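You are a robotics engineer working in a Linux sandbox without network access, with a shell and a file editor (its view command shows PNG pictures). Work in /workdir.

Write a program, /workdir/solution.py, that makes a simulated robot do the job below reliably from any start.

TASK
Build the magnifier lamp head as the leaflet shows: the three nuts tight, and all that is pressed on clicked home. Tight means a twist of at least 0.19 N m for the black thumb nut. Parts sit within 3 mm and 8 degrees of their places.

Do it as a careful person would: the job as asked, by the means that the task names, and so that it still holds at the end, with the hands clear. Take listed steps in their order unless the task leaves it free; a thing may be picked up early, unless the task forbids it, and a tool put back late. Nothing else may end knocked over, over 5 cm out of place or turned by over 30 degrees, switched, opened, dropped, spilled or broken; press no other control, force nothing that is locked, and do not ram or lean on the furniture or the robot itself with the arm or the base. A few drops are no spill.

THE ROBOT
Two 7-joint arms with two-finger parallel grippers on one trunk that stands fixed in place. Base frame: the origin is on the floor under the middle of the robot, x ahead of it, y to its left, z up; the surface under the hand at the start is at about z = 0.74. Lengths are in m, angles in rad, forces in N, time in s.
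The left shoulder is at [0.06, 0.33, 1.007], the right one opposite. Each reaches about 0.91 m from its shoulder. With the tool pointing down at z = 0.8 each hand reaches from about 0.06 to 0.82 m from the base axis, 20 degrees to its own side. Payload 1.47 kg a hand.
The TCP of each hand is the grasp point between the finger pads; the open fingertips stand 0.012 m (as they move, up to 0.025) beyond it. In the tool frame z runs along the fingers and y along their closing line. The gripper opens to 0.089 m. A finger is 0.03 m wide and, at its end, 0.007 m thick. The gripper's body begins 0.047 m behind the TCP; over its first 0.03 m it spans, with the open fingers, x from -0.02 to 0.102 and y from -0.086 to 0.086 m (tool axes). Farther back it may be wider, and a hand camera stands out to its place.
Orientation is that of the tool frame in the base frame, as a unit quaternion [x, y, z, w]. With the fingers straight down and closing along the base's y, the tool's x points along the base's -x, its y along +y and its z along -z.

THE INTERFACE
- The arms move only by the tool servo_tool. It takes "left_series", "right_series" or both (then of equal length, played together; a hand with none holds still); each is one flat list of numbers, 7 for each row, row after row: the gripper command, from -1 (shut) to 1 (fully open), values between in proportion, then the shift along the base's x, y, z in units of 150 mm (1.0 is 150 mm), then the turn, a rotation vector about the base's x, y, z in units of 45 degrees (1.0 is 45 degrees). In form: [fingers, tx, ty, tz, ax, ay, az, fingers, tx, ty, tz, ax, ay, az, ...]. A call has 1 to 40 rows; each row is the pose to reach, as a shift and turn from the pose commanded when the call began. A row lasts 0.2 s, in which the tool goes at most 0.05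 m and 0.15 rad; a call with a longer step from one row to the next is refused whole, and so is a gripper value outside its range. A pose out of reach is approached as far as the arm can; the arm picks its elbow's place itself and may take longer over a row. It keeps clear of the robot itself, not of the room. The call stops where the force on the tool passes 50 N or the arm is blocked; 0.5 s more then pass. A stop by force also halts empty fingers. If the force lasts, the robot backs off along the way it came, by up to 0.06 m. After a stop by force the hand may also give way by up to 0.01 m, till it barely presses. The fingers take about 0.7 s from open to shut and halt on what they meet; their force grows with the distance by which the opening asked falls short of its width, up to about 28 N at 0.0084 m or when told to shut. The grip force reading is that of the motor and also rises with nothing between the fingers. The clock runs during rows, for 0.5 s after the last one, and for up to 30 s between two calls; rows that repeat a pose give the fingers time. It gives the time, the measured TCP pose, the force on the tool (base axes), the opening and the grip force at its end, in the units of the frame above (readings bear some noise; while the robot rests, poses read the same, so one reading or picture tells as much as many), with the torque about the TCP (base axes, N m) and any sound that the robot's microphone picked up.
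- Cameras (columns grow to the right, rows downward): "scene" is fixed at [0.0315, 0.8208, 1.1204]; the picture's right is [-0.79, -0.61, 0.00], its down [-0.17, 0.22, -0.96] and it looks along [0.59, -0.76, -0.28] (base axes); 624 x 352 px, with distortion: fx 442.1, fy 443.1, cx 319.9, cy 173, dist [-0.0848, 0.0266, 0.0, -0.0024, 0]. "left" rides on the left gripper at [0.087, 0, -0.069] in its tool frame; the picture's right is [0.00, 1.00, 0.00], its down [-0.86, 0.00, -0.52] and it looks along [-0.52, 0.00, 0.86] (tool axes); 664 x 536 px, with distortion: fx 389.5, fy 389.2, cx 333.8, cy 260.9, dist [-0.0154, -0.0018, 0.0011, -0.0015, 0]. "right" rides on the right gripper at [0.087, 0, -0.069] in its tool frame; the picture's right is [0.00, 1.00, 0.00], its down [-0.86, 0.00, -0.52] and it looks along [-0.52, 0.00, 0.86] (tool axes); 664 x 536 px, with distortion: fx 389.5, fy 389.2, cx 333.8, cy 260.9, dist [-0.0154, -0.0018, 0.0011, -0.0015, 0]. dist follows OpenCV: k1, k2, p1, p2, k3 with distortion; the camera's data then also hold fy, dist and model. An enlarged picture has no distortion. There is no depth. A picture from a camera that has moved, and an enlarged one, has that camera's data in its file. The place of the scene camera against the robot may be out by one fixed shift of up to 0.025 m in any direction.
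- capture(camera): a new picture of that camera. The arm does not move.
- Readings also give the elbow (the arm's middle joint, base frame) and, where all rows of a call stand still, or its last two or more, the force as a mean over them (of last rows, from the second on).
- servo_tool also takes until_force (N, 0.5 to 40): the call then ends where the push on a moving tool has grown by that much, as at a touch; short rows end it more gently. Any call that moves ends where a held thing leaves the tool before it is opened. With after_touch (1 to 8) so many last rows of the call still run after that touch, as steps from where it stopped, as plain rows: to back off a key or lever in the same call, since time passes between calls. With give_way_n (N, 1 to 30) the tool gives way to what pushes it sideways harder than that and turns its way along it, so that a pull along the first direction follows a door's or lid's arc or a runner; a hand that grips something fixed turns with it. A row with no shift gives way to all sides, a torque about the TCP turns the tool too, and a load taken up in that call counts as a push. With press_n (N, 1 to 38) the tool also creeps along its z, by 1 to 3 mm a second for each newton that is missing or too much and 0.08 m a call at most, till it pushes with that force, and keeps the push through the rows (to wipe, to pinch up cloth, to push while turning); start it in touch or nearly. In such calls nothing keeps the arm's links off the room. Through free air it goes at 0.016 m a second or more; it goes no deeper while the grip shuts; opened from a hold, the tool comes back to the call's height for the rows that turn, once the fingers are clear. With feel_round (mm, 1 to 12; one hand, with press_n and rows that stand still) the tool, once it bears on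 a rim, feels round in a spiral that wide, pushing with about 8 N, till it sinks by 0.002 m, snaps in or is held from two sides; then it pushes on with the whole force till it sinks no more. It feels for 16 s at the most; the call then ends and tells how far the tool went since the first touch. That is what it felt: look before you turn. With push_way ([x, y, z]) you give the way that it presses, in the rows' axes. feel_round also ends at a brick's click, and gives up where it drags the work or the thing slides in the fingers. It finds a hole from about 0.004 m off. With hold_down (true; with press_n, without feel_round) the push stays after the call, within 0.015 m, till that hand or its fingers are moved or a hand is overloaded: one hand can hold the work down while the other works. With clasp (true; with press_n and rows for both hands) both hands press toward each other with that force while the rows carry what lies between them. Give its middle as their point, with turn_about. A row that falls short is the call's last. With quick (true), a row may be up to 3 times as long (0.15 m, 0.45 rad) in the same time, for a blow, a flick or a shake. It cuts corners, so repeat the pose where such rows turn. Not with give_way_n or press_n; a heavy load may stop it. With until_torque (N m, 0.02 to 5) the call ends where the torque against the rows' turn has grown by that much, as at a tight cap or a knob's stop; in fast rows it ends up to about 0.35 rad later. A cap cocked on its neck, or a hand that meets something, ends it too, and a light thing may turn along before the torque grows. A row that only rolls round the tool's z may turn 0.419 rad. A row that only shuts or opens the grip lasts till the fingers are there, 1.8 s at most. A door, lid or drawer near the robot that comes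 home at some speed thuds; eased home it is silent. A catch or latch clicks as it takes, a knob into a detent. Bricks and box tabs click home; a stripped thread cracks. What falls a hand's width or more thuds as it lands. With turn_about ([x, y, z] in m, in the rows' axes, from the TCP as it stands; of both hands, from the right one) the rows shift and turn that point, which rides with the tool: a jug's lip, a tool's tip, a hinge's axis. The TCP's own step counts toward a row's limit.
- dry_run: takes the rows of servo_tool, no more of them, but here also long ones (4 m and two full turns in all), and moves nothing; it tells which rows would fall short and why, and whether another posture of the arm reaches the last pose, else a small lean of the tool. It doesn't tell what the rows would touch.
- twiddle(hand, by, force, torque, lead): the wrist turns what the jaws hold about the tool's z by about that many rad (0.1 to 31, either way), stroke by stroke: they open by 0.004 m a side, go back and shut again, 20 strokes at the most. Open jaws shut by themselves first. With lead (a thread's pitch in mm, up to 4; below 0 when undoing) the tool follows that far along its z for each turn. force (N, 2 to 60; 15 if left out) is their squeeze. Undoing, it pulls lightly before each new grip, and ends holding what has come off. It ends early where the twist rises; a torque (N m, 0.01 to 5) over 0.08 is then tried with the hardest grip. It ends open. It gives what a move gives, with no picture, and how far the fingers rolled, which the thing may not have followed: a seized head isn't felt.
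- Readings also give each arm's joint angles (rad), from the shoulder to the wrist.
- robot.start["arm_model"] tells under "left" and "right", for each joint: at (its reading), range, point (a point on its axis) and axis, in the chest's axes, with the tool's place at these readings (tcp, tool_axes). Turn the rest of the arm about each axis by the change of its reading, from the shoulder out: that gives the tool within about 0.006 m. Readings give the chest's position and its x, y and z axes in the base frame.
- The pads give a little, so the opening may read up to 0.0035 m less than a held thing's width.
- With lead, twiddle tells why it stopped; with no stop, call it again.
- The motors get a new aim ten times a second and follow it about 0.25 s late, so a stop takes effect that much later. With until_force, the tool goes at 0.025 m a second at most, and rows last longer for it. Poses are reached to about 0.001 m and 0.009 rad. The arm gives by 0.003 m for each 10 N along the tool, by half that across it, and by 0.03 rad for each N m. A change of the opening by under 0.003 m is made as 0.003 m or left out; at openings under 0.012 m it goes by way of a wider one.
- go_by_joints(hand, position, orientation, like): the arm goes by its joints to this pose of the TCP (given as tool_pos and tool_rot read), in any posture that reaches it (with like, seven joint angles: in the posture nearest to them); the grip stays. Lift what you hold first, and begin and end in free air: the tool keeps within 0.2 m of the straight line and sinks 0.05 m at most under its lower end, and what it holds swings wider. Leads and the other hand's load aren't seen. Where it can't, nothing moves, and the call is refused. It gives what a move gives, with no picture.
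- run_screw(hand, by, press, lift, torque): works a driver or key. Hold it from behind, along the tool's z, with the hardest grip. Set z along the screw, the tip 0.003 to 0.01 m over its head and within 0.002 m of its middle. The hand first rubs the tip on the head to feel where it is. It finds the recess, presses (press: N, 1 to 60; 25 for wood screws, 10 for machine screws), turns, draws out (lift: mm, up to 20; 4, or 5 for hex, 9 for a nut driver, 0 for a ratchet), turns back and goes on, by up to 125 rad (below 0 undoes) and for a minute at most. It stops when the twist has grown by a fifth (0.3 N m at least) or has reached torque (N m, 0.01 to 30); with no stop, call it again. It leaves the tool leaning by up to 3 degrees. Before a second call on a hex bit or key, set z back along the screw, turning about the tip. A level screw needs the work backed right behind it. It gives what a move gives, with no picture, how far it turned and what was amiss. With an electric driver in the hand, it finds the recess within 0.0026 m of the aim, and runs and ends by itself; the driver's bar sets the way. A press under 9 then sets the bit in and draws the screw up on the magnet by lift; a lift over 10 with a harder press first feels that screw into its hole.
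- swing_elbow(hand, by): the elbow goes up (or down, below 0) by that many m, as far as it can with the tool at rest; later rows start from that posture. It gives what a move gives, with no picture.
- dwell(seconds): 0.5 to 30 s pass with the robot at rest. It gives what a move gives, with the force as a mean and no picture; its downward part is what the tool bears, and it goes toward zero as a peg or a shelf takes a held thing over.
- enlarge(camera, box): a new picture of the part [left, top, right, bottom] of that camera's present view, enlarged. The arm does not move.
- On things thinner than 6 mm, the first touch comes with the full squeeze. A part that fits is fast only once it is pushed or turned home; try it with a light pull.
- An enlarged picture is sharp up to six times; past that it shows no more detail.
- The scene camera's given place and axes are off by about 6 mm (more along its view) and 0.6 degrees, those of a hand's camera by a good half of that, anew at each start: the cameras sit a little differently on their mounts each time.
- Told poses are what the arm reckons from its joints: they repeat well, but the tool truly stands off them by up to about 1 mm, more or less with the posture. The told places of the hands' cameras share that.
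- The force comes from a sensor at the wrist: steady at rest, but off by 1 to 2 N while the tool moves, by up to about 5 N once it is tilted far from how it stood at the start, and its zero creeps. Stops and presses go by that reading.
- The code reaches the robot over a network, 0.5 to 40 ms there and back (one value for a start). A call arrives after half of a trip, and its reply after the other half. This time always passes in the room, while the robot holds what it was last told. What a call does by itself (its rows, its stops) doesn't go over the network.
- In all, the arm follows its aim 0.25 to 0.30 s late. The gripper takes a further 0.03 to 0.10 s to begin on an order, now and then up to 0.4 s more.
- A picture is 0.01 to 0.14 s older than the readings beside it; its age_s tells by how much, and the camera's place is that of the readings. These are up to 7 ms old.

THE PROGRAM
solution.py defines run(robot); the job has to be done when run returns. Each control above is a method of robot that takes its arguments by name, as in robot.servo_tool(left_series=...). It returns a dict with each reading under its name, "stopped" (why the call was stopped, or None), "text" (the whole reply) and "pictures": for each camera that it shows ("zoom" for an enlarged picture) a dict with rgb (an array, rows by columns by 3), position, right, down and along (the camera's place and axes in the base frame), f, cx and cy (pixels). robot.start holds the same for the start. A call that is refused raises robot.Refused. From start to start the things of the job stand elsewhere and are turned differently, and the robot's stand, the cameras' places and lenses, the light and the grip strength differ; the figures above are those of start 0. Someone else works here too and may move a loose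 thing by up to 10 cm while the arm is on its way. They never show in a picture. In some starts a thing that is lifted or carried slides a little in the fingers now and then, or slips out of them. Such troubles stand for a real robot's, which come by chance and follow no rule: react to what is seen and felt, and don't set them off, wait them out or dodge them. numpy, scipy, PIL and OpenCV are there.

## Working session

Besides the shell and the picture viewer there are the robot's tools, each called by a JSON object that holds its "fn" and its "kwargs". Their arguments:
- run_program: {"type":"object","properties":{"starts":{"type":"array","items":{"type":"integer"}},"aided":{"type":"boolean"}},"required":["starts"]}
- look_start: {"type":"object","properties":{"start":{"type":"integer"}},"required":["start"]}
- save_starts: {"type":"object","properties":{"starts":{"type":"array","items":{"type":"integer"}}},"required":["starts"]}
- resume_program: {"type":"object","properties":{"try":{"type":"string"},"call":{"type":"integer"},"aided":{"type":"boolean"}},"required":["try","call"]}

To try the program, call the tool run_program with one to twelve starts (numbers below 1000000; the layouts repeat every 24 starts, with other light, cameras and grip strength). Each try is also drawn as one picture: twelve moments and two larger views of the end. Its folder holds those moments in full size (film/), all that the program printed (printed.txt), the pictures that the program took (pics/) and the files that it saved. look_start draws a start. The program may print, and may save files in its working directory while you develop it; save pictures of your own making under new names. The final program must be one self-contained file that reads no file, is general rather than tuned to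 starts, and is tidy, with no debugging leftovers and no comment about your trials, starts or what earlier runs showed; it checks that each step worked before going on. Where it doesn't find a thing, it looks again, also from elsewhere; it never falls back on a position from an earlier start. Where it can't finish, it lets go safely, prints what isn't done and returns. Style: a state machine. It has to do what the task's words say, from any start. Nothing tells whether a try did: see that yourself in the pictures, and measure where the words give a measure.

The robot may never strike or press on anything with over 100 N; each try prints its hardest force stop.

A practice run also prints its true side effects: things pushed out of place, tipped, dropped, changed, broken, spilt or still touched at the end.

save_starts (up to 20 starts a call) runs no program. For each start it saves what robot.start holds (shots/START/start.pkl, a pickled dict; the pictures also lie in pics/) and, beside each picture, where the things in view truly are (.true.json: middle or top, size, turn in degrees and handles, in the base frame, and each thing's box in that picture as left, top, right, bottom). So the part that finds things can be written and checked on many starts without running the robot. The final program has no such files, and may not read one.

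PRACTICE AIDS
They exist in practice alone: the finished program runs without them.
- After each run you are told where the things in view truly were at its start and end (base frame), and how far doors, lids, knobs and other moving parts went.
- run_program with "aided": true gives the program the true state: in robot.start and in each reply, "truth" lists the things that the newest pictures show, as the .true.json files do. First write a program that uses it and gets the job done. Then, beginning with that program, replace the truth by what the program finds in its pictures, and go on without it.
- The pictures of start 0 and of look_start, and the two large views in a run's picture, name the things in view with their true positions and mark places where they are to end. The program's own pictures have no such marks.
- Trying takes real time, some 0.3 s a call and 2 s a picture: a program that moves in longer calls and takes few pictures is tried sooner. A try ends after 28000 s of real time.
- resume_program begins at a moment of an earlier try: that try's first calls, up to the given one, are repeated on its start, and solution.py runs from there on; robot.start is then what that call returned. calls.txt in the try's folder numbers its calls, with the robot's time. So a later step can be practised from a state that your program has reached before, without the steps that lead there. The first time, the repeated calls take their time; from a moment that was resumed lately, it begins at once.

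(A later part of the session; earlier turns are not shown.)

```bash
cd /workdir && cat src/e_bench.py src/f_plans.py
```

```text
# ---------------------------------------------------------------------------------------------
# What is known of the bench
# ---------------------------------------------------------------------------------------------

@dataclass(eq=False)
class Thing:
    """A loose part.  Until it has been seen from near by, only its middle may be known."""
    kind: Kind
    pose: Pose
    known: bool = True

    @property
    def middle(self):
        return self.pose @ self.kind.shape.middle

    def obstacle(self):
        if self.known:
            return self.kind.shape, self.pose
        radius = self.kind.shape.radius / MM
        return Shape([Tube(0, radius + 1, -10, 1.6 * radius)]), self.pose.at_height(MAT_Z)


class Bench:
    """The mat, the leaflet behind it, the housing with what sits in it, and the loose parts."""

    def __init__(self, housing):
        self.housing = housing
        self.seated = {}
        self.things = []
        self.phantoms = []
        self.mat = self.leaflet = self.table = None

    def cover(self):
        """The shapes and poses of the parts that sit in the housing."""
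        return [(seat.kind.shape, self.housing @ pose) for seat, pose in self.seated.items()]

    def obstacles(self, but=None):
        """All that is in the way; mere patches of colour in the housing are likely its own."""
        return [self.leaflet, (HOUSING, self.housing), *self.cover(),
                *(thing.obstacle() for thing in self.things if thing is not but
                  and (thing.known or not self.in_housing(thing.middle)))]

    def in_housing(self, points):
        x, y, _ = np.moveaxis(self.housing.inverse() @ points / MM, -1, 0)
        return (np.hypot(x, y) < 101) | ((abs(x - 140) < 45) & (abs(y) < 29))

    def above_ground(self, points):
        shape, pose = self.mat
        return np.minimum(points[..., 2] - TABLE_Z, shape.distance(pose.inverse() @ points))

    def room(self, points, but=None, enough=0.01):
        """How far each point is from the nearest obstacle, up to what is enough."""
        room = np.full(len(points), enough)
        for shape, pose in self.obstacles(but):
            near = np.linalg.norm(points - pose @ shape.middle, axis=1) < shape.radius + enough
            if near.any():
                room[near] = np.minimum(room[near], shape.distance(pose.inverse() @ points[near]))
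        return room

    def clearance(self, points, but=None):
        """The least distance from the obstacles; below 0 also for points that graze the ground."""
        if self.above_ground(points).min() < 1 * MM:
            return -1 * MM
        return self.room(points, but).min()

    def wrist_clearance(self, middles):
        table = self.table.distance(self.mat[1].inverse() @ middles)
        return min(table.min(), self.room(middles, enough=0.1).min()) - WRIST_RADIUS

    def free_spots(self, thing):
        """Places on the mat with room for the thing, and how much room there is to spare."""
        (shape, pose), radius = self.mat, thing.kind.shape.radius
        half = shape.solids[0].high[:2] - min(radius + 0.01, 0.07)
        grid = itertools.product(*(np.linspace(-h, h, int(h / 0.01)) for h in half), [4 * MM])
        spots = pose @ np.array(list(grid))
        spare = self.room(spots, thing, radius + 0.045) - radius
        free = (spare > (0.022 if thing.kind.small else 0.004)) & (
            np.linalg.norm(spots - self.housing.p, axis=1) > 0.1)
        return spots[free] - 4 * MM * UP, spare[free]

    def misfit(self, pose, seat):
        """How far a part at this pose is beside its seat, how high it is in mm, and its tilt."""
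        inside = self.housing.inverse() @ pose
        return apart(inside.p, seat.pose().p), inside.p[2] / MM, inside.tilt

    def sits_in(self, thing, seat):
        beside, height, tilt = self.misfit(thing.pose, seat)
        return beside < 2.5 * MM and height < seat.entered and tilt < seat.kind.tilt_allowed

    def find_mat(self, views):
        chart = Chart(self.housing.p[:2] - (0.3, 0.55), self.housing.p[:2] + (0.35, 0.55))
        blue = chart.blend(views, MAT_Z, [view.painted(MAT_BLUE) for view in views]) > 0.5
        blue = cv2.morphologyEx(blue.astype(np.uint8), cv2.MORPH_OPEN, np.ones((7, 7)))
        borders = cv2.findContours(blue, cv2.RETR_EXTERNAL, cv2.CHAIN_APPROX_NONE)[0]
        borders = [border for border in borders if cv2.contourArea(border) * chart.CELL ** 2 > 0.01]
        if not borders:
            raise Trouble("the mat is not in sight")
        cells = np.concatenate(borders)[:, 0]
        axes = level(yaw=wrap(cv2.minAreaRect(cells)[2] * DEG, np.pi / 2))
        points = (chart.points(MAT_Z)[cells[:, 1], cells[:, 0]] @ axes.R)[:, :2]
        low, high = (np.array([np.median(row[abs(row - end(row)) < 7 * MM]) for row in points.T])
                     for end in (np.min, np.max))
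        self.lay_out(axes @ Pose((*(low + high) / 2, MAT_Z)), *((high - low) / 2 / MM + 1))

    def lay_out(self, pose, x, y):
        """Notes the mat, and what the arms keep out of: the leaflet and the neighbours' places."""
        self.mat = Shape([Block((-x, -y, -20), (x, y, 0))]), pose
        self.table = Shape([Block((-x - 60, -y - 50, -100), (x + 300, y + 50, 0)),
                            *(Block((-x - 100, side * (y + 50), -100), (x + 300, side * 1000, 70))
                              for side in (1, -1))])
        self.leaflet = (Shape([Block((0, -240, -150), (300, 240, 0))]),
                        pose @ Pose((x * MM + 0.012, 0, TABLE_Z - MAT_Z), turn((0, -52 * DEG, 0))))

    def chart(self, margin):
        shape, pose = self.mat
        half = shape.solids[0].high[:2] + margin
        return Chart(pose.p[:2] - half, pose.p[:2] + half)

    def find_small(self, views, kind, margin):
        """Patches of the kind's colour, the likeliest first."""
        chart, z = self.chart(margin), MAT_Z + 5 * MM
        score = chart.blend(views, z, [view.painted(kind.paint) for view in views])
        score = cv2.GaussianBlur(score, (0, 0), 5 * MM / chart.CELL)
        within = self.in_housing(chart.points(MAT_Z))
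        places = [np.append(place, z) for place, _ in
                  chart.peaks(np.where(within, 0.5 * score, score), 0.22, 0.02, most=10)]
        alike = [(shape, pose) for shape, pose in self.obstacles() if shape in
                 [other.shape for other in KINDS if other.paint == kind.paint]]
        return [Thing(kind, Pose(place - kind.shape.middle), known=False) for place in places
                if all(shape.distance(pose.inverse() @ np.append(place[:2], pose.p[2] + 5 * MM))
                       > 8 * MM for shape, pose in alike)]

    def find_large(self, views, kind, chart):
        yaws = np.arange(36 if kind.symmetry == 2 else 1) * 5 * DEG
        poses = [pose for pose in chart.search(views, kind.shape, MAT_Z, yaws)
                 if apart(pose.p, self.housing.p) > 0.03]
        result = recognise_large(views, kind, poses, [(HOUSING, self.housing), *self.cover()])
        return [Thing(kind, result.pose)] if result and result.share > 0.3 else []

    def take_stock(self, views, kinds, margin):
        """Lists the loose parts of these kinds, on the mat and up to a margin round it."""
        self.things = []
        for kind in sorted(kinds, key=lambda kind: kind.small):
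            self.things += (self.find_small(views, kind, margin) if kind.small else
                            self.find_large(views, kind, self.chart(margin + 0.1)))

    def has_twin(self, thing, middle):
        """Whether the part at this place is on the list already."""
        return any(other is not thing and other.kind is thing.kind and other.known
                   and apart(other.middle, middle) < 5 * MM for other in self.things)

    def unknown_neighbours(self, thing):
        """The things that may be in the way of the fingers at this one."""
        return [other for other in self.things if not other.known
                and apart(other.middle, thing.middle) < 0.042 and not self.in_housing(other.middle)]

    def doubts(self, thing):
        """How often such a thing has been looked for there in vain."""
        return sum(other.kind is thing.kind and apart(other.middle, thing.middle) < 0.012
                   for other in self.phantoms)

    def in_seat(self, views, seat):
        """Fits of the seat's part, at the heights at which it may sit or hang in the seat."""
        kind, cover = seat.kind, [(HOUSING, self.housing), *self.cover()]
        heights = np.arange(seat.home, seat.mouth + 2, 3)
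        fits = [fit(views, kind.shape, self.housing @ seat.pose(height), (2, 2, 3, 4, 4, 3),
                    (3, 2, 1.5, 1, 0.8, 0.7), cover) for height in heights]
        return [result for result in fits if paint_share(views, kind, result.pose) > 0.5]

    def recognise(self, views, thing, seat=None):
        """The thing's pose in pictures from near by, or None if it is not there."""
        kind, cover = thing.kind, [(HOUSING, self.housing), *self.cover()]
        fits = self.in_seat(views, seat) if seat else []
        if thing.known and not seat:
            fits.append(fit(views, kind.shape, thing.pose, (5, 5, 5, 6, 6, 8),
                            (4, 3, 2, 1.5, 1, 0.8, 0.7), cover))
        if kind.small:
            fits.append(recognise_small(views, kind, thing.middle, cover))
        elif not fits or best_of(fits).share < 0.75:
            span = kind.shape.radius + 0.03
            chart = Chart(thing.middle[:2] - span, thing.middle[:2] + span)
            yaws = np.arange(36 if kind.symmetry == 2 else 1) * 5 * DEG
            poses = chart.search(views, kind.shape, max(thing.pose.p[2], MAT_Z), yaws)
            fits.append(recognise_large(views, kind, poses[:3], cover))
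        best = best_of(filter(None, fits))
        return best.pose if best and best.share > 0.6 and best.matched > 50 else None

    def refit(self, views, held=()):
        """Corrects the housing's pose if it is near the known one; tells whether that was so."""
        hooded = any(seat.kind is HOOD for seat in self.seated)
        for wide in ((), (8, 6, 5, 4)):
            result = fit(views, HOODED_HOUSING if hooded else HOUSING, self.housing,
                         (5, 5, 1.5, 0.2, 0.2, 5), (*wide, 3, 2, 1.5, 1, 0.8, 0.8),
                         [*self.cover(), *held])
            if result.share > 0.62 and result.matched > 30:
                self.housing = level(result.pose.p, result.pose.yaw)
                return True
        return False

    def locate(self, views, held=()):
        """Brings the housing's pose up to date from pictures taken over it."""
        if not self.refit(views, held):
            result = find_housing(views, self.housing, self.cover(), radius=0.12)
            if result is None:
                raise Trouble("the housing is not in sight")
            self.housing = level(result.pose.p, result.pose.yaw)


# ---------------------------------------------------------------------------------------------
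# The choice of grasps
# ---------------------------------------------------------------------------------------------

SPINS = np.arange(24) * 15 * DEG
PITCH_RANGE = -12 * DEG, 72 * DEG
TOPPLE_LIMIT = 24 * DEG
NUT_WIDTH = 24 * MM
STROKE = 64 * DEG
TOOL_BODY = Shape([Block((-20, -50, -77), (20, 50, -47)), Block((-32, -50, -120), (35, 50, -77)),
                   Block((60, -25, -95), (105, 25, -47)), Block((-57, -25, -120), (-31, 25, -78)),
                   *(Tube(0, 48, z - 30, z) for z in range(-120, -300, -30))])


@functools.lru_cache(maxsize=None)
def tool_points(*gaps):
    """Points all over the tool, with its fingers at each of these openings."""
    return np.concatenate([TOOL_BODY.skin(16 * MM),
                           *(block.skin(max(4 * MM, (block.high - block.low).min() / 2))
                             for gap in gaps for block in fingers(gap).solids)])


def tool_at(corner, pitch, gap):
    """The tool's pose with the low corner of its fingertips at this point."""
    R = attitude(0.0, pitch)
    return Pose(corner - R @ (-16 * MM, 0, tip_length(gap)), R)


@dataclass
class Plan:
    """How an arm takes a thing, and where it brings it: to the seat, or else to a rest."""
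    arm: Arm
    thing: Thing
    grasp: Pose
    width: float
    opening: float
    merit: float
    spin: float = None
    release_pitch: float = 0.0
    rest: Pose = None

    @property
    def pick(self):
        """The tool's pose at the thing; it leans a little where the arm is too short otherwise."""
        tool = self.thing.pose @ self.grasp
        lean = np.clip((7 * MM - self.arm.slack(tool)) / WRIST_BEHIND, 0, 5 * DEG)
        if self.thing.kind.small or not lean:
            return tool
        tip = tool @ (UP * tip_length(self.width))
        R = turn(np.cross(heading(azimuth(self.arm.wrist(tool))), UP) * lean)
        return Pose(tip + R @ (tool.p - tip), R @ tool.R)


def shortlist(plans):
    """The best few plans of each arm, best first."""
    tried = collections.Counter()
    for plan in sorted(plans, key=lambda plan: -plan.merit):
        tried[plan.arm] += 1
        if tried[plan.arm] <= 6:
            yield plan


class Planner:
    def __init__(self, bench, arms):
        self.bench, self.arms = bench, arms
        self.balked = set()

    def rate(self, arm, tool, gaps, but=None, least=1 * MM):
        """From 0 to 2 for a pose in reach and clear of things, else minus infinity."""
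        comfort = arm.comfort(tool)
        if comfort < 0:
            return -np.inf
        twists = arm.twist_at(tool) + DEG * np.array([-30, 0, 30])
        if tool.R[2, 2] > -0.75 and self.bench.wrist_clearance(
                np.array([arm.wrist_joint(tool, twist) for twist in twists])) < 0:
            return -np.inf
        clearance = self.bench.clearance(tool @ tool_points(*gaps), but)
        return comfort + min(clearance / (5 * MM), 1) if clearance >= least else -np.inf

    def at_seat(self, seat, spin, grasp, height):
        return self.bench.housing @ seat.pose(height) @ level(yaw=spin) @ grasp

    def at_nut(self, seat, flip, swing=0.0):
        """The tool's pose round a nut, outward of it so that the fingers swing past the collar."""
        grasp = Pose((10 * MM, 0, tip_length(NUT_WIDTH)), attitude(flip))
        return self.at_seat(seat, azimuth(seat.at) + swing, grasp, seat.home + 6.7)

    def seatings(self, arm, seat, thing):
        """For each of the kind's grips: its grasp, its width, and its rating at each spin."""
        kind = seat.kind
        for pitch, *corner in kind.grips:
            width, point = kind.body.reach(corner)
            grasp = tool_at(point, pitch * DEG, width)
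            spins = SPINS[::12] if kind.symmetry == 2 else SPINS
            ratings = {spin: self.rate(arm, self.at_seat(seat, spin, grasp, seat.clear_at),
                                       (width, width + kind.letting_go), thing) - pitch / 50
                       for spin in spins}
            yield grasp, width, {spin: r for spin, r in ratings.items() if r > -np.inf}

    def to_seat(self, thing, seat, favourite):
        """The best plan that takes a standing thing straight to its seat, if there is one."""
        kind, plans, self.balked = thing.kind, [], set()
        if thing.pose.tilt > 6 * DEG:
            return None
        for arm in self.arms:
            for grasp, width, seatings in self.seatings(arm, seat, thing):
                spins = SPINS[::12] if kind.symmetry == 2 else SPINS
                for spin in spins if seatings else ():
                    plan = Plan(arm, thing, level(yaw=spin) @ grasp, width, width + 11 * MM, 0.0)
                    pick = plan.pick
                    rating = self.rate(arm, pick, (width, plan.opening), thing, 1.5 * MM)
                    options = [
                        (there - 0.25 * abs(arm.twist_at(pick) - arm.twist_at(
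                            self.at_seat(seat, other, grasp, seat.entered))), other - spin)
                        for other, there in seatings.items() if rating > -np.inf
                        if not kind.symmetry or abs(wrap((other - spin) * kind.symmetry)) < 0.01]
                    if options:
                        there, plan.spin = max(options)
                        plan.merit = rating + there + arm.slack(pick) + 0.7 * (arm is favourite)
                        plans.append(plan)
        self.balked = {plan.arm for plan in plans}
        return next((plan for plan in shortlist(plans) if plan.arm.can_reach(
            [plan.pick, self.at_seat(seat, plan.spin, plan.grasp, seat.entered)])), None)

    def loose_grasps(self, thing):
        """Grasps from which the thing can be set down again, rated higher if it then stands."""
        shape, up = thing.kind.shape, thing.pose.R[2]
        aside, deep = (grid.ravel() * MM for grid in
                       np.meshgrid(np.arange(-15, 16, 2.5), np.arange(-4, 14, 1.0)))
        shifts = np.column_stack([aside, 0 * aside, deep])
        holds = [hold for hold in thing.kind.body.holds(up) if abs(hold.axis @ up) < 0.4]
        for hold, sign, pitch in itertools.product(holds, (1, -1), (-10, -5, 0, 5, 12, 22, 35)):
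            y = sign * hold.axis
            down = np.cross(y, np.cross(y, up))
            z = turn(y * pitch * DEG) @ down / np.linalg.norm(down)
            tip = UP * tip_length(hold.width)
            R = np.transpose([np.cross(y, z), y, z])
            base = Pose(hold.contacts.mean(axis=0) - R @ tip, R)
            inside = base.inverse() @ hold.contacts - tip - shifts[:, None]
            touching = (abs(inside[..., 0]) < 15 * MM) & (inside[..., 2] < -2 * MM)
            cover = touching.mean(axis=1)
            depth = -(inside[..., 2] * touching).sum(axis=1) / np.maximum(touching.sum(axis=1), 1)
            ends = np.array([tip + (x * MM, side * (hold.width / 2 + out * MM), 0) for side in (1, -1)
                             for x in range(-16, 17, 4) for out in (0, 12)])
            height = self.bench.above_ground(thing.pose @ base @ (ends + shifts[:, None])).min(axis=1)
            merits = (np.minimum(cover / 0.6, 1) + np.minimum(depth / (12 * MM), 0.5)
                      + np.minimum(height / (8 * MM), 0.3) - abs(aside) / 0.05 - abs(pitch) / 100)
            for quarters in (0, 1, -1) if abs(y[2]) < 0.5 else (None,):
                wanted = pitch * DEG if quarters is None else wrap(pitch_of(R) - quarters * 90 * DEG)
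                release = np.clip(wanted, *PITCH_RANGE)
                upward = attitude(0.0, release)[2]
                foot = (base.inverse() @ shape.points @ upward).min() - shifts @ upward
                usable = ((cover > 0.15) & (height > 1.8 * MM)
                          & ((tool_points(hold.width) @ upward).min() - foot > 2 * MM))
                if abs(wanted - release) < TOPPLE_LIMIT and usable.any():
                    rated = np.where(usable, merits, -np.inf) - abs(wanted - release) * 2
                    for side in (aside < -5 * MM, abs(aside) <= 5 * MM, aside > 5 * MM):
                        best = np.where(side, rated, -np.inf).argmax()
                        if side[best] and usable[best]:
                            yield (quarters == 0, rated[best], base @ Pose(shifts[best]),
                                   hold.width, release)

    def to_rest(self, thing, seat):
        """The best plan that sets the thing down where and how it is easier to take."""
        finishers = [arm for arm in self.arms
                     if any(ratings for *_, ratings in self.seatings(arm, seat, thing))]
        if not finishers:
            raise Trouble(f"no hand can get to the seat of the {thing.kind.name}")
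        finishers = [arm for arm in finishers if arm not in self.balked] or finishers
        grasps = sorted(self.loose_grasps(thing), key=lambda grasp: grasp[:2], reverse=True)
        for _, alike in itertools.groupby(grasps, key=lambda grasp: grasp[0]):
            plans = []
            for (_, merit, grasp, width, release), arm in itertools.product(alike, self.arms):
                plan = Plan(arm, thing, grasp, width, width + 10 * MM, merit, release_pitch=release)
                plan.merit += self.rate(arm, plan.pick, (width, plan.opening), thing, 1.5 * MM) / 2
                if plan.merit > -np.inf:
                    plans.append(plan)
                if len(plans) == 60:
                    break
            for plan in shortlist(plans):
                if plan.arm.can_reach([plan.pick]):
                    plan.rest = self.rest_for(plan, finishers, [plan.pick])
                    if plan.rest:
                        return plan
        return None

    def rest_for(self, plan, finishers, before=()):
        """A pose of the tool that sets the thing on a free spot within the finishers' reach."""
        arm, thing, shape = plan.arm, plan.thing, plan.thing.kind.shape
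        spots, spare = self.bench.free_spots(thing)
        stretch = np.min([np.linalg.norm((spots - other.shoulder)[:, :2], axis=1)
                          for other in finishers], axis=0)
        cost = (np.linalg.norm(spots - thing.middle, axis=1) - 5 * spare
                + 5 * np.maximum(stretch - 0.62, 0) + 5 * np.maximum(0.3 - stretch, 0))
        twist, asked, choices = arm.twist_at(plan.pick), 0, []
        for index in np.argsort(cost)[:150]:
            if any(apart(spots[index], other) < 0.03 for other in choices):
                continue
            choices.append(spots[index])
            options = []
            for yaw in SPINS:
                tool = Pose(R=attitude(yaw, plan.release_pitch))
                held = tool @ plan.grasp.inverse()
                tool.p = (spots[index] - (held @ shape.middle) * (1, 1, 0)
                          - UP * (held @ shape.points)[:, 2].min())
                outward = heading(azimuth(spots[index] - arm.shoulder))
                rating = self.rate(arm, tool, (plan.width, plan.opening), thing, 4 * MM)
                options.append((rating - 0.15 * abs(arm.twist_at(tool) - twist)
                                + 0.7 * held.R[:, 2] @ outward, yaw, tool))
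            for rating, _, tool in sorted(options, reverse=True)[:9:4]:
                if rating > 0.5:
                    if arm.can_reach([*before, tool]):
                        return tool
                    asked += 1
            if asked > 8:
                break
        return None

    def for_press(self, thing, seat, arms):
        """An arm, and its pose with the fingertips on the seated part's top."""
        kind, options = seat.kind, []
        top = UP * kind.shape.solids[0].lid()[0, 2]
        for arm, pitch, spin in itertools.product(arms, (0, 12, 24, 36), SPINS):
            corner = top - (0 if pitch else 16 * MM, 0, 0)
            tool = self.at_seat(seat, spin, tool_at(corner, pitch * DEG, kind.straddle), seat.home)
            rating = self.rate(arm, tool, (kind.straddle,), thing, 2 * MM)
            options.append((rating - pitch / 30 - 0.1 * abs(arm.twist_at(tool) - arm.twist)
                            + 0.5 * (arm is arms[0]), len(options), arm, tool))
        for rating, _, arm, tool in sorted(options, reverse=True)[:8]:
            if rating > -np.inf and arm.can_reach([tool]):
                return arm, tool
        raise Trouble(f"no hand can press the {kind.name} home")

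    def for_drawing_near(self):
        """The least shift of the housing that lets a hand stand upright over each stud."""
        studs = [self.at_nut(seat, 0.0).p for seat in LEAFLET if seat.kind is NUT]
        others = [thing.obstacle() for thing in self.bench.things
                  if not self.bench.in_housing(thing.middle)]
        options = []
        for length, angle in itertools.product(np.arange(0, 42, 2) * MM, SPINS):
            shift = length * heading(angle)
            slack = min(max(arm.slack(Pose(stud + shift, attitude(0.0))) for arm in self.arms)
                        for stud in studs)
            if slack > (12 * MM if length else 8 * MM):
                if not length:
                    return None
                skin = self.bench.housing.shifted(shift) @ HOUSING.skin(0.015)
                room = min((shape.distance(pose.inverse() @ skin).min() for shape, pose in others),
                           default=1)
                options.append((length - 3 * min(room, 4 * MM), angle, shift))
        if not options:
            raise Trouble("the housing is out of reach")
        return min(options)[2]
```

```bash
cd /workdir && cat src/a_geometry.py src/c_vision.py | head -700
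```

```text
"""Builds the magnifier lamp head in the order of its leaflet.

The file runs from the general to the particular: poses and solids, the parts, the cameras and
the fitting of parts to pictures, the arms, what is known of the bench, the choice of grasps,
and last the state machine that does the job.  Lengths are in m unless they are marked MM.
"""
import collections
import enum
import functools
import itertools
from dataclasses import dataclass, field

import cv2
import numpy as np
from scipy.optimize import least_squares
from scipy.spatial.transform import Rotation

MM = 0.001
DEG = np.pi / 180
UP = np.array([0.0, 0.0, 1.0])
TABLE_Z = 0.740
MAT_Z = 0.750


# ---------------------------------------------------------------------------------------------
# Poses and solids
# ---------------------------------------------------------------------------------------------

def turn(vector):
    return Rotation.from_rotvec(np.asarray(vector, float)).as_matrix()


def turn_vector(matrix):
    return Rotation.from_matrix(matrix).as_rotvec()


def turn_onto(a, b):
    """The smallest turn that takes the unit vector a to b, as a rotation vector."""
    axis = np.cross(a, b)
    sine = np.linalg.norm(axis)
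    return (axis / sine if sine > 1e-9 else np.array([1.0, 0, 0])) * np.arctan2(sine, a @ b)


def heading(angle):
    return np.array([np.cos(angle), np.sin(angle), 0.0])


def azimuth(vector):
    return np.arctan2(vector[1], vector[0])


def wrap(angle, period=2 * np.pi):
    return (angle + period / 2) % period - period / 2


def apart(a, b):
    """The distance between two points as seen from above."""
    return float(np.hypot(a[0] - b[0], a[1] - b[1]))


class Pose:
    """A rigid motion.  pose @ other chains two of them; pose @ points moves points."""

    def __init__(self, p=(0, 0, 0), R=np.eye(3)):
        self.p = np.array(p, float)
        self.R = np.array(R, float)

    def __matmul__(self, other):
        if isinstance(other, Pose):
            return Pose(self.R @ other.p + self.p, self.R @ other.R)
        return np.asarray(other) @ self.R.T + self.p

    def inverse(self):
        return Pose(-self.p @ self.R, self.R.T)

    def shifted(self, by):
        return Pose(self.p + by, self.R)

    def at_height(self, z):
        return Pose((self.p[0], self.p[1], z), self.R)

    def nudged(self, step):
        """Shifted by step[:3] and turned about its origin by step[3:], in the outer axes."""
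        return Pose(self.p + step[:3], turn(step[3:]) @ self.R)

    @property
    def yaw(self):
        return azimuth(self.R[:, 0])

    @property
    def tilt(self):
        return float(np.arccos(np.clip(self.R[2, 2], -1, 1)))


def level(p=(0, 0, 0), yaw=0.0):
    return Pose(p, turn(UP * yaw))


def attitude(yaw, pitch=0.0):
    """A tool that points down, its camera on the side of yaw; pitch swings both that way."""
    return turn(UP * yaw) @ turn((0, -pitch, 0)) @ np.diag([1.0, -1.0, -1.0])


def lean_and_yaw(R):
    """Splits a tool's attitude so that R = turn(lean) @ attitude(yaw)."""
    lean = turn_onto(-UP, R[:, 2])
    return lean, azimuth((turn(-lean) @ R)[:, 0])


def pitch_of(R):
    return float(np.arctan2(R[2, 0], -R[2, 2]))


def slab(start, step, low, high):
    """Where the lines start + t * step enter and leave the span from low to high."""
    step = np.where(np.abs(step) < 1e-9, 1e-9, step)
    a, b = (low - start) / step, (high - start) / step
    return np.minimum(a, b), np.maximum(a, b)


def signed_distance(beyond):
    """The distance from a solid, given how far a point lies beyond each pair of its faces."""
    return np.linalg.norm(np.maximum(beyond, 0), axis=-1) + np.minimum(beyond.max(axis=-1), 0)


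class Block:
    """A box between two corners, given in mm."""

    def __init__(self, low, high):
        self.low, self.high = np.minimum(low, high) * MM, np.maximum(low, high) * MM

    def distance(self, points):
        return signed_distance(np.maximum(self.low - points, points - self.high))

    def crossed(self, starts, steps):
        enter, leave = slab(starts, steps, self.low, self.high)
        return np.maximum(enter.max(axis=1), 0) < np.minimum(leave.min(axis=1), 1)

    def skin(self, spacing):
        axes = [np.linspace(a, b, int(np.ceil((b - a) / spacing)) + 1)
                for a, b in zip(self.low, self.high)]
        points = np.stack(np.meshgrid(*axes), axis=-1).reshape(-1, 3)
        return points[self.distance(points) > -1e-6]

    def lid(self):
        return rectangle(*(0.7 * self.high[:2] / MM), self.high[2] / MM)[:, :3]


class Tube:
    """An upright tube, given in mm; with no inner radius it is a cylinder."""

    def __init__(self, inner, outer, bottom, top, at=(0, 0)):
        self.inner, self.outer = inner * MM, outer * MM
        self.bottom, self.top = bottom * MM, top * MM
        self.at = np.array(at[:2]) * MM

    def distance(self, points):
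        r, z = np.linalg.norm(points[..., :2] - self.at, axis=-1), points[..., 2]
        radial = np.maximum(r - self.outer, self.inner - r if self.inner else -1.0)
        return signed_distance(np.stack([radial, np.maximum(z - self.top, self.bottom - z)], -1))

    def crossed(self, starts, steps):
        enter, leave = slab(starts[:, 2], steps[:, 2], self.bottom, self.top)
        start, step = starts[:, :2] - self.at, steps[:, :2]
        square = (step ** 2).sum(axis=1) + 1e-12
        nearest = -(start * step).sum(axis=1) / square
        miss = ((start + nearest[:, None] * step) ** 2).sum(axis=1)
        outer, inner = (np.sqrt(np.maximum(r ** 2 - miss, 0) / square)
                        for r in (self.outer, self.inner))
        enter = np.maximum(np.maximum(enter, nearest - outer), 0)
        leave = np.minimum(np.minimum(leave, nearest + outer), 1)
        return (enter < leave) & ((enter < nearest - inner) | (leave > nearest + inner))

    def skin(self, spacing):
        count = max(8, int(2 * np.pi * self.outer / spacing))
        return np.concatenate([circle(r / MM, z / MM, self.at / MM, count)[:, :3]
                               for r in {self.inner, self.outer} for z in (self.bottom, self.top)])

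    def lid(self):
        return circle((self.inner + self.outer) / 2 / MM, self.top / MM)[:, :3]


def walls(at, half_x, half_y, thickness, top):
    """The four walls round a rectangular bay."""
    (x, y), far_x, far_y = at, half_x + thickness, half_y + thickness
    return [block for side in (1, -1) for block in (
        Block((x + side * half_x, y - far_y, 0), (x + side * far_x, y + far_y, top)),
        Block((x - far_x, y + side * half_y, 0), (x + far_x, y + side * far_y, top)))]


def circle(radius, z, at=(0, 0), count=48, arc=(0, 360)):
    """Rows of a point and its tangent along a level circle that is given in mm."""
    angles = np.radians(arc[0] + (arc[1] - arc[0]) * (np.arange(count) + 0.5) / count)
    cos, sin, zero = np.cos(angles), np.sin(angles), np.zeros(count)
    return np.column_stack([(at[0] + radius * cos) * MM, (at[1] + radius * sin) * MM,
                            zero + z * MM, -sin, cos, zero])


def segment(a, b, count):
    a, b = np.multiply(a, MM), np.multiply(b, MM)
    along = np.linspace(0.12, 0.88, count)[:, None]
    return np.hstack([a + along * (b - a), np.tile((b - a) / np.linalg.norm(b - a), (count, 1))])


def rectangle(half_x, half_y, z, at=(0, 0), count=8):
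    corners = [(at[0] + half_x * i, at[1] + half_y * j, z)
               for i, j in ((1, 1), (-1, 1), (-1, -1), (1, -1), (1, 1))]
    return np.concatenate([segment(a, b, count) for a, b in zip(corners, corners[1:])])


def lathed(*profile):
    """Points on a round thing with this profile of (radius, height) in mm."""
    return np.concatenate([circle(r, z, count=36)[:, :3] for r, z in profile])


def rounded_box(x, y, z, radius):
    """Points on a standing box with rounded edges, given in mm."""
    points = [(np.multiply(corner, np.array([x, y, z]) / 2 - radius) + (0, 0, z / 2)
               + np.multiply(corner, way) / np.linalg.norm(way) * radius) * MM
              for corner in itertools.product((-1, 1), repeat=3)
              for way in itertools.product((0, 1), repeat=3) if any(way)]
    return np.array(points)


class Shape:
    """Solids, the edges that show on them, and points whose hull gives their outline."""

    def __init__(self, solids, edges=(), hull=None):
        self.solids = solids
        self.edges = np.concatenate([np.zeros((0, 6)), *edges])
        self.hull = hull

    def distance(self, points):
        return np.min([solid.distance(points) for solid in self.solids], axis=0)

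    def hides(self, points, eye):
        steps = eye - points
        starts = points + steps * (1 * MM / np.linalg.norm(steps, axis=1, keepdims=True))
        return np.any([solid.crossed(starts, steps) for solid in self.solids], axis=0)

    def skin(self, spacing):
        return np.concatenate([solid.skin(spacing) for solid in self.solids])

    def points(self):
        return self.skin(4 * MM) if self.hull is None else self.hull

    @property
    def height(self):
        return 2 * self.middle[2]

    def middle(self):
        return UP * self.skin(0.05)[:, 2].max() / 2

    def radius(self):
        return float(np.linalg.norm(self.skin(0.05) - self.middle, axis=1).max())


# ---------------------------------------------------------------------------------------------
# Pictures, and fitting shapes to them
# ---------------------------------------------------------------------------------------------

def tip_length(gap):
    """How far the fingertips stand beyond the TCP at this opening."""
    return np.sqrt(0.055 ** 2 - (gap / 2 - 0.00895) ** 2) - 0.03004


def fingers(gap):
    half, tip = gap / 2 / MM, tip_length(gap) / MM
    return Shape([block for side in (1, -1) for block in (
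        Block((-16, side * half, tip - 39), (16, side * (half + 7), tip)),
        Block((-8, side * (half + 7), tip - 39), (8, side * (half + 13), tip - 8)),
        Block((-18, side * max(half - 16, 0), -47), (18, side * (half + 32), tip - 39)))])


def camera_pose(picture):
    axes = np.transpose([picture["right"], picture["down"], picture["along"]])
    return Pose(picture["position"], Rotation.from_matrix(axes).as_matrix())


@dataclass
class Camera:
    """A hand's camera: its told mount, the correction to that, and its white balance."""
    mount: Pose
    correction: Pose = field(default_factory=Pose)
    balance: object = 1.0


class View:
    """One picture of a hand's camera, with the camera's corrected pose."""

    def __init__(self, picture, camera, gap):
        self.rgb, self.gap, self.balance = picture["rgb"], gap, camera.balance
        self.f, self.c = picture["f"], np.array([picture["cx"], picture["cy"]])
        self.told = camera_pose(picture)
        self.camera = self.told @ camera.correction
        self.tool = self.told @ camera.mount.inverse()

    def tone(self):
        return cv2.GaussianBlur(np.sqrt(self.rgb.astype(np.float32) + 4), (0, 0), 0.7)

    def hsv(self):
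        smooth = cv2.GaussianBlur((self.rgb * self.balance / 255).astype(np.float32), (0, 0), 1)
        return cv2.cvtColor(smooth, cv2.COLOR_RGB2HSV)

    def painted(self, paint):
        """1 for the pixels of this colour."""
        hue, saturation, value = cv2.split(self.hsv)
        brightness = value / np.percentile(value[::4, ::4], 60)
        return ((abs(wrap(hue - paint.hue, 360)) < paint.spread)
                & (paint.saturation[0] <= saturation) & (saturation <= paint.saturation[1])
                & (paint.brightness[0] <= brightness) & (brightness <= paint.brightness[1])
                ).astype(np.float32)

    def project(self, points):
        local = (points - self.camera.p) @ self.camera.R
        return local[..., :2] / np.maximum(local[..., 2:], 1e-3) * self.f + self.c

    def depth(self, points):
        return (points - self.camera.p) @ self.camera.R[:, 2]

    def rays(self, pixels):
        flat = (np.asarray(pixels, float) - self.c) / self.f
        return np.concatenate([flat, np.ones_like(flat[..., :1])], axis=-1) @ self.camera.R.T

    def planes(self, pixels, normals):
        """The normals of the planes through the camera and lines in the picture."""
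        offset = -(normals * (pixels - self.c)).sum(axis=-1, keepdims=True) / self.f
        planes = np.concatenate([normals, offset], axis=-1) @ self.camera.R.T
        return planes / np.linalg.norm(planes, axis=-1, keepdims=True)

    def shows(self, points, cover=()):
        """Which points are in the frame and hidden by neither the fingers nor the cover."""
        pixels = self.project(points)
        shown = np.all((pixels > 4) & (pixels < np.array(self.rgb.shape[1::-1]) - 5), axis=1)
        for shape, pose in [(fingers(self.gap), self.tool), *cover]:
            inward = pose.inverse()
            shown &= ~shape.hides(inward @ points, inward @ self.camera.p)
        return shown

    def unobstructed(self):
        """1 for the pixels that look past the fingers."""
        height, width = self.rgb.shape[:2]
        pixels = np.stack(np.meshgrid(np.arange(2, width, 4), np.arange(2, height, 4)), axis=-1)
        shown = self.shows(self.camera.p + 0.3 * self.rays(pixels.reshape(-1, 2)))
        mask = cv2.erode(shown.reshape(pixels.shape[:2]).astype(np.float32), np.ones((5, 5)))
        return cv2.resize(mask, (width, height), interpolation=cv2.INTER_NEAREST)

    def sample(self, image, pixels):
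        pixels = pixels.astype(np.float32)
        return cv2.remap(image, pixels[..., 0], pixels[..., 1], cv2.INTER_LINEAR)


def outline(view, points, count=48):
    """Rows of a point and its tangent, spread evenly round the outline of a convex hull."""
    pixels = view.project(points)
    order = cv2.convexHull(pixels.astype(np.float32), returnPoints=False)[:, 0]
    order = np.append(order, order[0])
    run = np.concatenate([[0], np.cumsum(np.linalg.norm(np.diff(pixels[order], axis=0), axis=1))])
    stations = (np.arange(count) + 0.5) / count * run[-1]
    side = np.searchsorted(run, stations) - 1
    a, b = points[order[side]], points[order[side + 1]]
    share = (stations - run[side]) / (run[side + 1] - run[side])
    return np.hstack([a + share[:, None] * (b - a),
                      (b - a) / np.linalg.norm(b - a, axis=1, keepdims=True)])


def trace(view, shape, pose, window, cover=()):
    """Seeks the picture's edges within a window of the shape's visible ones.

    Gives the shape's points, the planes through the camera in which their edges were seen,
    and for each whether an edge was seen at all.
    """
    edges = np.hstack([pose @ shape.edges[:, :3], shape.edges[:, 3:] @ pose.R.T])
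    eye = pose.inverse() @ view.camera.p
    grazed = np.abs(eye[2] - shape.edges[:, 2]) < np.sin(10 * DEG) * np.linalg.norm(eye)
    edges = edges[~grazed & ~shape.hides(shape.edges[:, :3], eye)]
    if shape.hull is not None:
        edges = np.vstack([edges, outline(view, pose @ shape.hull)])
    edges = edges[view.shows(edges[:, :3], cover)]
    if not len(edges):
        return np.zeros((0, 3)), np.zeros((0, 3)), np.zeros(0, bool)
    points = edges[:, :3]
    pixels = view.project(points)
    along = view.project(points + 1e-4 * edges[:, 3:]) - pixels
    along /= np.linalg.norm(along, axis=1, keepdims=True) + 1e-12
    normals = along[:, ::-1] * (1, -1)
    spacing = np.maximum(window * view.f / view.depth(points), 1.5) / 10
    offsets = spacing[:, None] * np.arange(-11, 12)
    middle = pixels[:, None] + offsets[..., None] * normals[:, None]
    reach = np.maximum(spacing, 0.8)[:, None, None] * normals[:, None]
    change = sum(view.sample(view.tone, middle + reach + aside * along[:, None])
                 - view.sample(view.tone, middle - reach + aside * along[:, None])
                 for aside in (-1.5, 0, 1.5))
    strength = np.linalg.norm(change, axis=2) / 3
    before, at, after = strength[:, :-2], strength[:, 1:-1], strength[:, 2:]
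    merit = np.sqrt(at) * ((at >= before) & (at >= after) & (at > 0.3))
    best = (merit * np.exp(-0.5 * (np.arange(-10, 11) / 7) ** 2)).argmax(axis=1)
    pick = np.arange(len(points)), best
    fraction = 0.5 * (before - after)[pick] / np.minimum((before - 2 * at + after)[pick], -1e-6)
    found = pixels + (spacing * (best - 10 + np.clip(fraction, -1, 1)))[:, None] * normals
    return points, view.planes(found, normals), merit[pick] > 0


@dataclass
class Fit:
    pose: Pose
    matched: int
    visible: int

    @property
    def share(self):
        return self.matched / max(self.visible, 1)

    @property
    def merit(self):
        return self.matched - 0.5 * self.visible


def best_of(fits):
    return max(fits, key=lambda result: result.merit, default=None)


def fit(views, shape, pose, freedom, windows, cover=(), axes=np.eye(3)):
    """Moves the shape until its edges lie on those of the pictures.

    freedom says how far it may be from the given pose, in mm along and in degrees about the
    given axes; windows are the widths in mm within which edges are sought, round after round.
    """
    freedom = np.multiply(freedom, [MM] * 3 + [DEG] * 3)
    both = np.kron(np.eye(2), axes)
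    stiffness = both @ np.diag(1 / np.square(freedom)) @ both.T
    moved = np.zeros(6)
    for window in np.multiply(windows, MM):
        traces = [trace(view, shape, pose, window, cover) for view in views]
        points, planes, seen = (np.concatenate(column) for column in zip(*traces))
        eyes = np.repeat([view.camera.p for view in views], [len(t[0]) for t in traces], axis=0)
        misses = (planes * (points - eyes)).sum(axis=1)
        slopes = np.hstack([planes, np.cross(points - pose.p, planes)])
        step = np.zeros(6)
        for _ in range(4):
            scale = 0.3 * window
            weights = seen / (1 + ((misses + slopes @ step) / scale) ** 2) ** 2 / (3 * scale) ** 2
            step = -np.linalg.solve(slopes.T * weights @ slopes + stiffness,
                                    slopes.T * weights @ misses + stiffness @ moved)
        pose, moved = pose.nudged(step), moved + step
    return Fit(pose, int((seen & (np.abs(misses + slopes @ step) < 0.5 * window)).sum()), len(seen))


def calibrate(views, pose, cover):
    """How a camera truly sits on its mount, from views all round the housing at this pose.

    Gives the correction to the camera's told pose and the housing's pose, or None.
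    """
    sights = []
    for view in views:
        result = find_housing([view], pose, cover, loose=True)
        if result:
            moved = [(shape, result.pose @ pose.inverse() @ at) for shape, at in cover]
            points, planes, seen = trace(view, HOUSING, result.pose, 0.8 * MM, moved)
            sights.append((view.told, result.pose.inverse() @ points[seen],
                           planes[seen] @ view.camera.R))
    if len(sights) < len(views) - 1:
        return None

    def unpack(x):
        return Pose(x[:3], turn(x[3:6])), pose.nudged(np.array([x[6], x[7], 0, 0, 0, x[8]]))

    def misses(x):
        correction, housing = unpack(x)
        sways = x[9:].reshape(-1, 3)
        rows = [(planes * ((told.shifted(sway) @ correction).inverse() @ housing @ points))
                .sum(axis=1) / (0.3 * MM) for (told, points, planes), sway in zip(sights, sways)]
        return np.concatenate([*rows, x[:3] / (5 * MM), x[3:6] / (0.5 * DEG), x[9:] / (0.4 * MM)])

    solution = least_squares(misses, np.zeros(9 + 3 * len(sights)), x_scale=1e-3)
    return unpack(least_squares(misses, solution.x, x_scale=1e-3, loss="soft_l1").x)


class Chart:
    """A level grid over a stretch of the bench, onto which pictures are laid."""

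    CELL = 1.5 * MM

    def __init__(self, low, high):
        self.low = np.array(low[:2], float)
        self.x, self.y = np.meshgrid(*(np.arange(a, b, self.CELL) for a, b in zip(low, high)))

    def points(self, z):
        return np.stack([self.x, self.y, np.full_like(self.x, z)], axis=-1)

    def blend(self, views, z, images):
        """The mean over the views of an image of each, as it falls on the plane at z."""
        total, count = 0.0, 0.0
        for view, image in zip(views, images):
            pixels = view.project(self.points(z))
            shown = view.sample(view.unobstructed, pixels)
            total, count = total + view.sample(image, pixels) * shown, count + shown
        return total / np.maximum(count, 1)

    def grain(self, views, z):
        """Edges at the height z, as complex numbers whose angle is twice that of the edge."""
        total, count = 0.0, 0.0
        for view in views:
            pixels = view.project(self.points(z))
            shown = cv2.erode(view.sample(view.unobstructed, pixels), np.ones((3, 3)))
            tone = view.sample(view.tone, pixels)
            slope = cv2.Sobel(tone, cv2.CV_32F, 1, 0) + 1j * cv2.Sobel(tone, cv2.CV_32F, 0, 1)
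            tensor = (slope ** 2).sum(axis=2)
            total, count = total - shown * tensor / (np.abs(tensor) + 8), count + shown
        return total / np.maximum(count, 1)

    def peaks(self, score, least, spacing, most=6):
        score = np.where(score >= cv2.dilate(score, np.ones((7, 7))), score, -np.inf)
        for _ in range(most):
            index = np.unravel_index(score.argmax(), score.shape)
            if score[index] < least:
                return
            yield np.array([self.x[index], self.y[index]]), index
            score[np.hypot(self.x - self.x[index], self.y - self.y[index]) < spacing] = -np.inf

    def search(self, views, shape, z, yaws=(0.0,)):
        """Poses standing at z where the pictures show the shape's topmost edges, best first."""
        top = shape.edges[:, 2].max()
        edges = shape.edges[shape.edges[:, 2] > top - 0.5 * MM]
        grain = self.grain(views, z + top)
        half = int(np.linalg.norm(edges[:, :2], axis=1).max() / self.CELL) + 4
        scores = []
        for yaw in yaws:
            cells = np.round((level(yaw=yaw) @ edges[:, :3])[:, :2] / self.CELL).astype(int) + half
            stencil = np.zeros((2 * half + 1,) * 2, complex)
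            np.add.at(stencil, (cells[:, 1], cells[:, 0]),
                      np.exp(2j * (np.arctan2(edges[:, 4], edges[:, 3]) + yaw)) / len(edges))
            scores.append(sum(cv2.filter2D(part(grain).astype(np.float32), -1, part(stencil),
                                           borderType=cv2.BORDER_CONSTANT)
                              for part in (np.real, np.imag)))
        return [level((*place, z), yaws[np.array(scores)[(slice(None), *index)].argmax()])
                for place, index in self.peaks(np.max(scores, axis=0), 0.15, 0.03)]


def find_housing(views, near, cover=(), loose=False, radius=0.02):
    """The housing's fit within a radius of this pose; cover is what sits in it there.

    A loose fit allows for a camera that is not calibrated yet.
    """
    freedom = (10, 10, 10, 1, 1, 12) if loose else (10, 10, 1.5, 0.2, 0.2, 12)
    chart = Chart(near.p[:2] - radius - 0.105, near.p[:2] + radius + 0.105)
    heights = MAT_Z + MM * np.array([0, -4, 4, -8, 8] if loose else [0, -2, 2])
    centres = [chart.search(views, HOUSING, z)[:2] for z in heights]
    centres = filter(None, itertools.chain(*itertools.zip_longest(*centres)))
    fits = []
    for swing, centre in itertools.product((0, 5, -5, 10, -10, 16, -16, 22, -22), centres):
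        pose = level(centre.p, near.yaw + swing * DEG)
        moved = [(shape, pose @ near.inverse() @ at) for shape, at in cover]
        fits.append(fit(views, HOUSING, pose, freedom, (5, 4, 3, 2, 1.5, 1, 0.8, 0.8), moved))
        if fits[-1].share > 0.66:
            break
    best = best_of(fits)
    return best if best and best.share > 0.55 and best.matched > 100 else None


def blob(view, paint, centre, radius):
    """The border pixels of the patch of this colour that lies in a ball about the centre."""
    middle, reach = view.project(centre), view.f * radius / view.depth(centre)
    disc = cv2.circle(np.zeros(view.rgb.shape[:2], np.uint8), middle.astype(int), int(reach), 1, -1)
    brush = cv2.getStructuringElement(cv2.MORPH_ELLIPSE, (2 * int(reach / 22) + 1,) * 2)
    mask = cv2.morphologyEx(disc * view.painted(paint).astype(np.uint8), cv2.MORPH_CLOSE, brush)
    mask = cv2.morphologyEx(mask, cv2.MORPH_OPEN, brush)
    borders = cv2.findContours(mask, cv2.RETR_EXTERNAL, cv2.CHAIN_APPROX_SIMPLE)[0]
    border = max(borders, key=lambda b: cv2.contourArea(cv2.convexHull(b)), default=None)
    if border is None or cv2.contourArea(cv2.convexHull(border)) < 0.25 * reach ** 2:
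        return None
    return border[:, 0].astype(float)


def all_attitudes(spins):
    """Turns that point a part's top in all directions, with each of these spins about it."""
    height = np.linspace(1, -1, 240)
    tops = [np.sqrt(1 - z * z) * heading(2.39996 * i) + z * UP for i, z in enumerate(height)]
    return np.array([turn(turn_onto(UP, top)) for top in tops])[:, None] @ spins


def candidates(views, kind, centre, most=12):
    """Poses, with their tops in different directions, that fill the coloured patch in each view."""
    shape, middle = kind.shape, kind.shape.middle
    hull = shape.hull - middle
    spins = np.arange(12 if kind.symmetry else 1) * 15 * DEG
    attitudes = all_attitudes(np.array([turn(UP * spin) for spin in spins])).reshape(-1, 3, 3)
    ways = np.array([heading(angle)[:2] for angle in np.arange(20) * np.pi / 10])
    for margin in (9 * MM, 3 * MM):
        planes, levels = [], []
        for view in views:
            border = blob(view, kind.paint, centre, np.linalg.norm(hull, axis=1).max() + margin)
            if border is None:
                return []
            planes.append(view.planes(border[(border @ ways.T).argmax(axis=0)], ways))
            levels.append(planes[-1] @ view.camera.p)
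        planes = np.concatenate(planes)
        room = np.concatenate(levels) - ((planes @ attitudes) @ hull.T).max(axis=2)
        weights = np.ones_like(room)
        for scale in np.array([4, 2, 1, 1]) * MM:
            weighted = planes.T * weights[:, None]
            centres = np.linalg.solve(weighted @ planes + 1e-6 * np.eye(3),
                                      weighted @ room[..., None])[..., 0]
            weights = 1 / (1 + ((room - centres @ planes.T) / scale) ** 2)
        order = np.argsort(-weights.sum(axis=1))
        centre = centres[order[0]]
    poses = []
    while len(poses) < most and len(order):
        R = attitudes[order[0]]
        poses.append(Pose(centres[order[0]] - R @ middle, R))
        order = order[attitudes[order, :, 2] @ R[:, 2] < np.cos(28 * DEG)]
    return poses


def recognise_small(views, kind, centre, cover):
    """The fit of a small part near this point, in whatever attitude it lies."""
    def fitted(pose, windows=(2, 1.5, 1, 0.7, 0.7)):
        return fit(views, kind.shape, pose, (5, 5, 5, 17, 17, 17), windows, cover)

    fits = sorted(map(fitted, candidates(views, kind, centre)), key=lambda result: -result.merit)
    turns = [turn((angle * DEG, 0, 0)) for angle in (0, 180, *[90, -90] * bool(kind.symmetry))]
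    pivots = [kind.shape.middle + UP * rise * MM for rise in (0, 2)]
    return best_of(fitted(result.pose @ Pose(pivot - R @ pivot, R), (3, 2, 1.5, 1, 0.7, 0.7))
                   for result, R, pivot in itertools.product(fits[:2], turns, pivots))


def paint_share(views, kind, pose):
    """How much of the part's top has the part's colour in the pictures, were it at this pose."""
    points = pose @ kind.shape.solids[0].lid()
    samples = np.concatenate([view.sample(view.painted(kind.paint), view.project(points)[None])[0]
                              [view.shows(points)] for view in views])
    return samples.mean() if len(samples) else 0.0


def recognise_large(views, kind, poses, cover):
    """The best fit of a large part that has its colour, starting from these poses."""
    spins = np.arange(12) * 10 * DEG if kind.symmetry == 3 else [0.0]
    fits = [best_of(fit(views, kind.shape, pose @ level(yaw=spin), (6, 6, 4, 3, 3, 10),
                        (5, 4, 3, 2, 1.5, 1, 0.8, 0.8), cover) for spin in spins) for pose in poses]
    return best_of(result for result in fits if paint_share(views, kind, result.pose) > 0.5)
```

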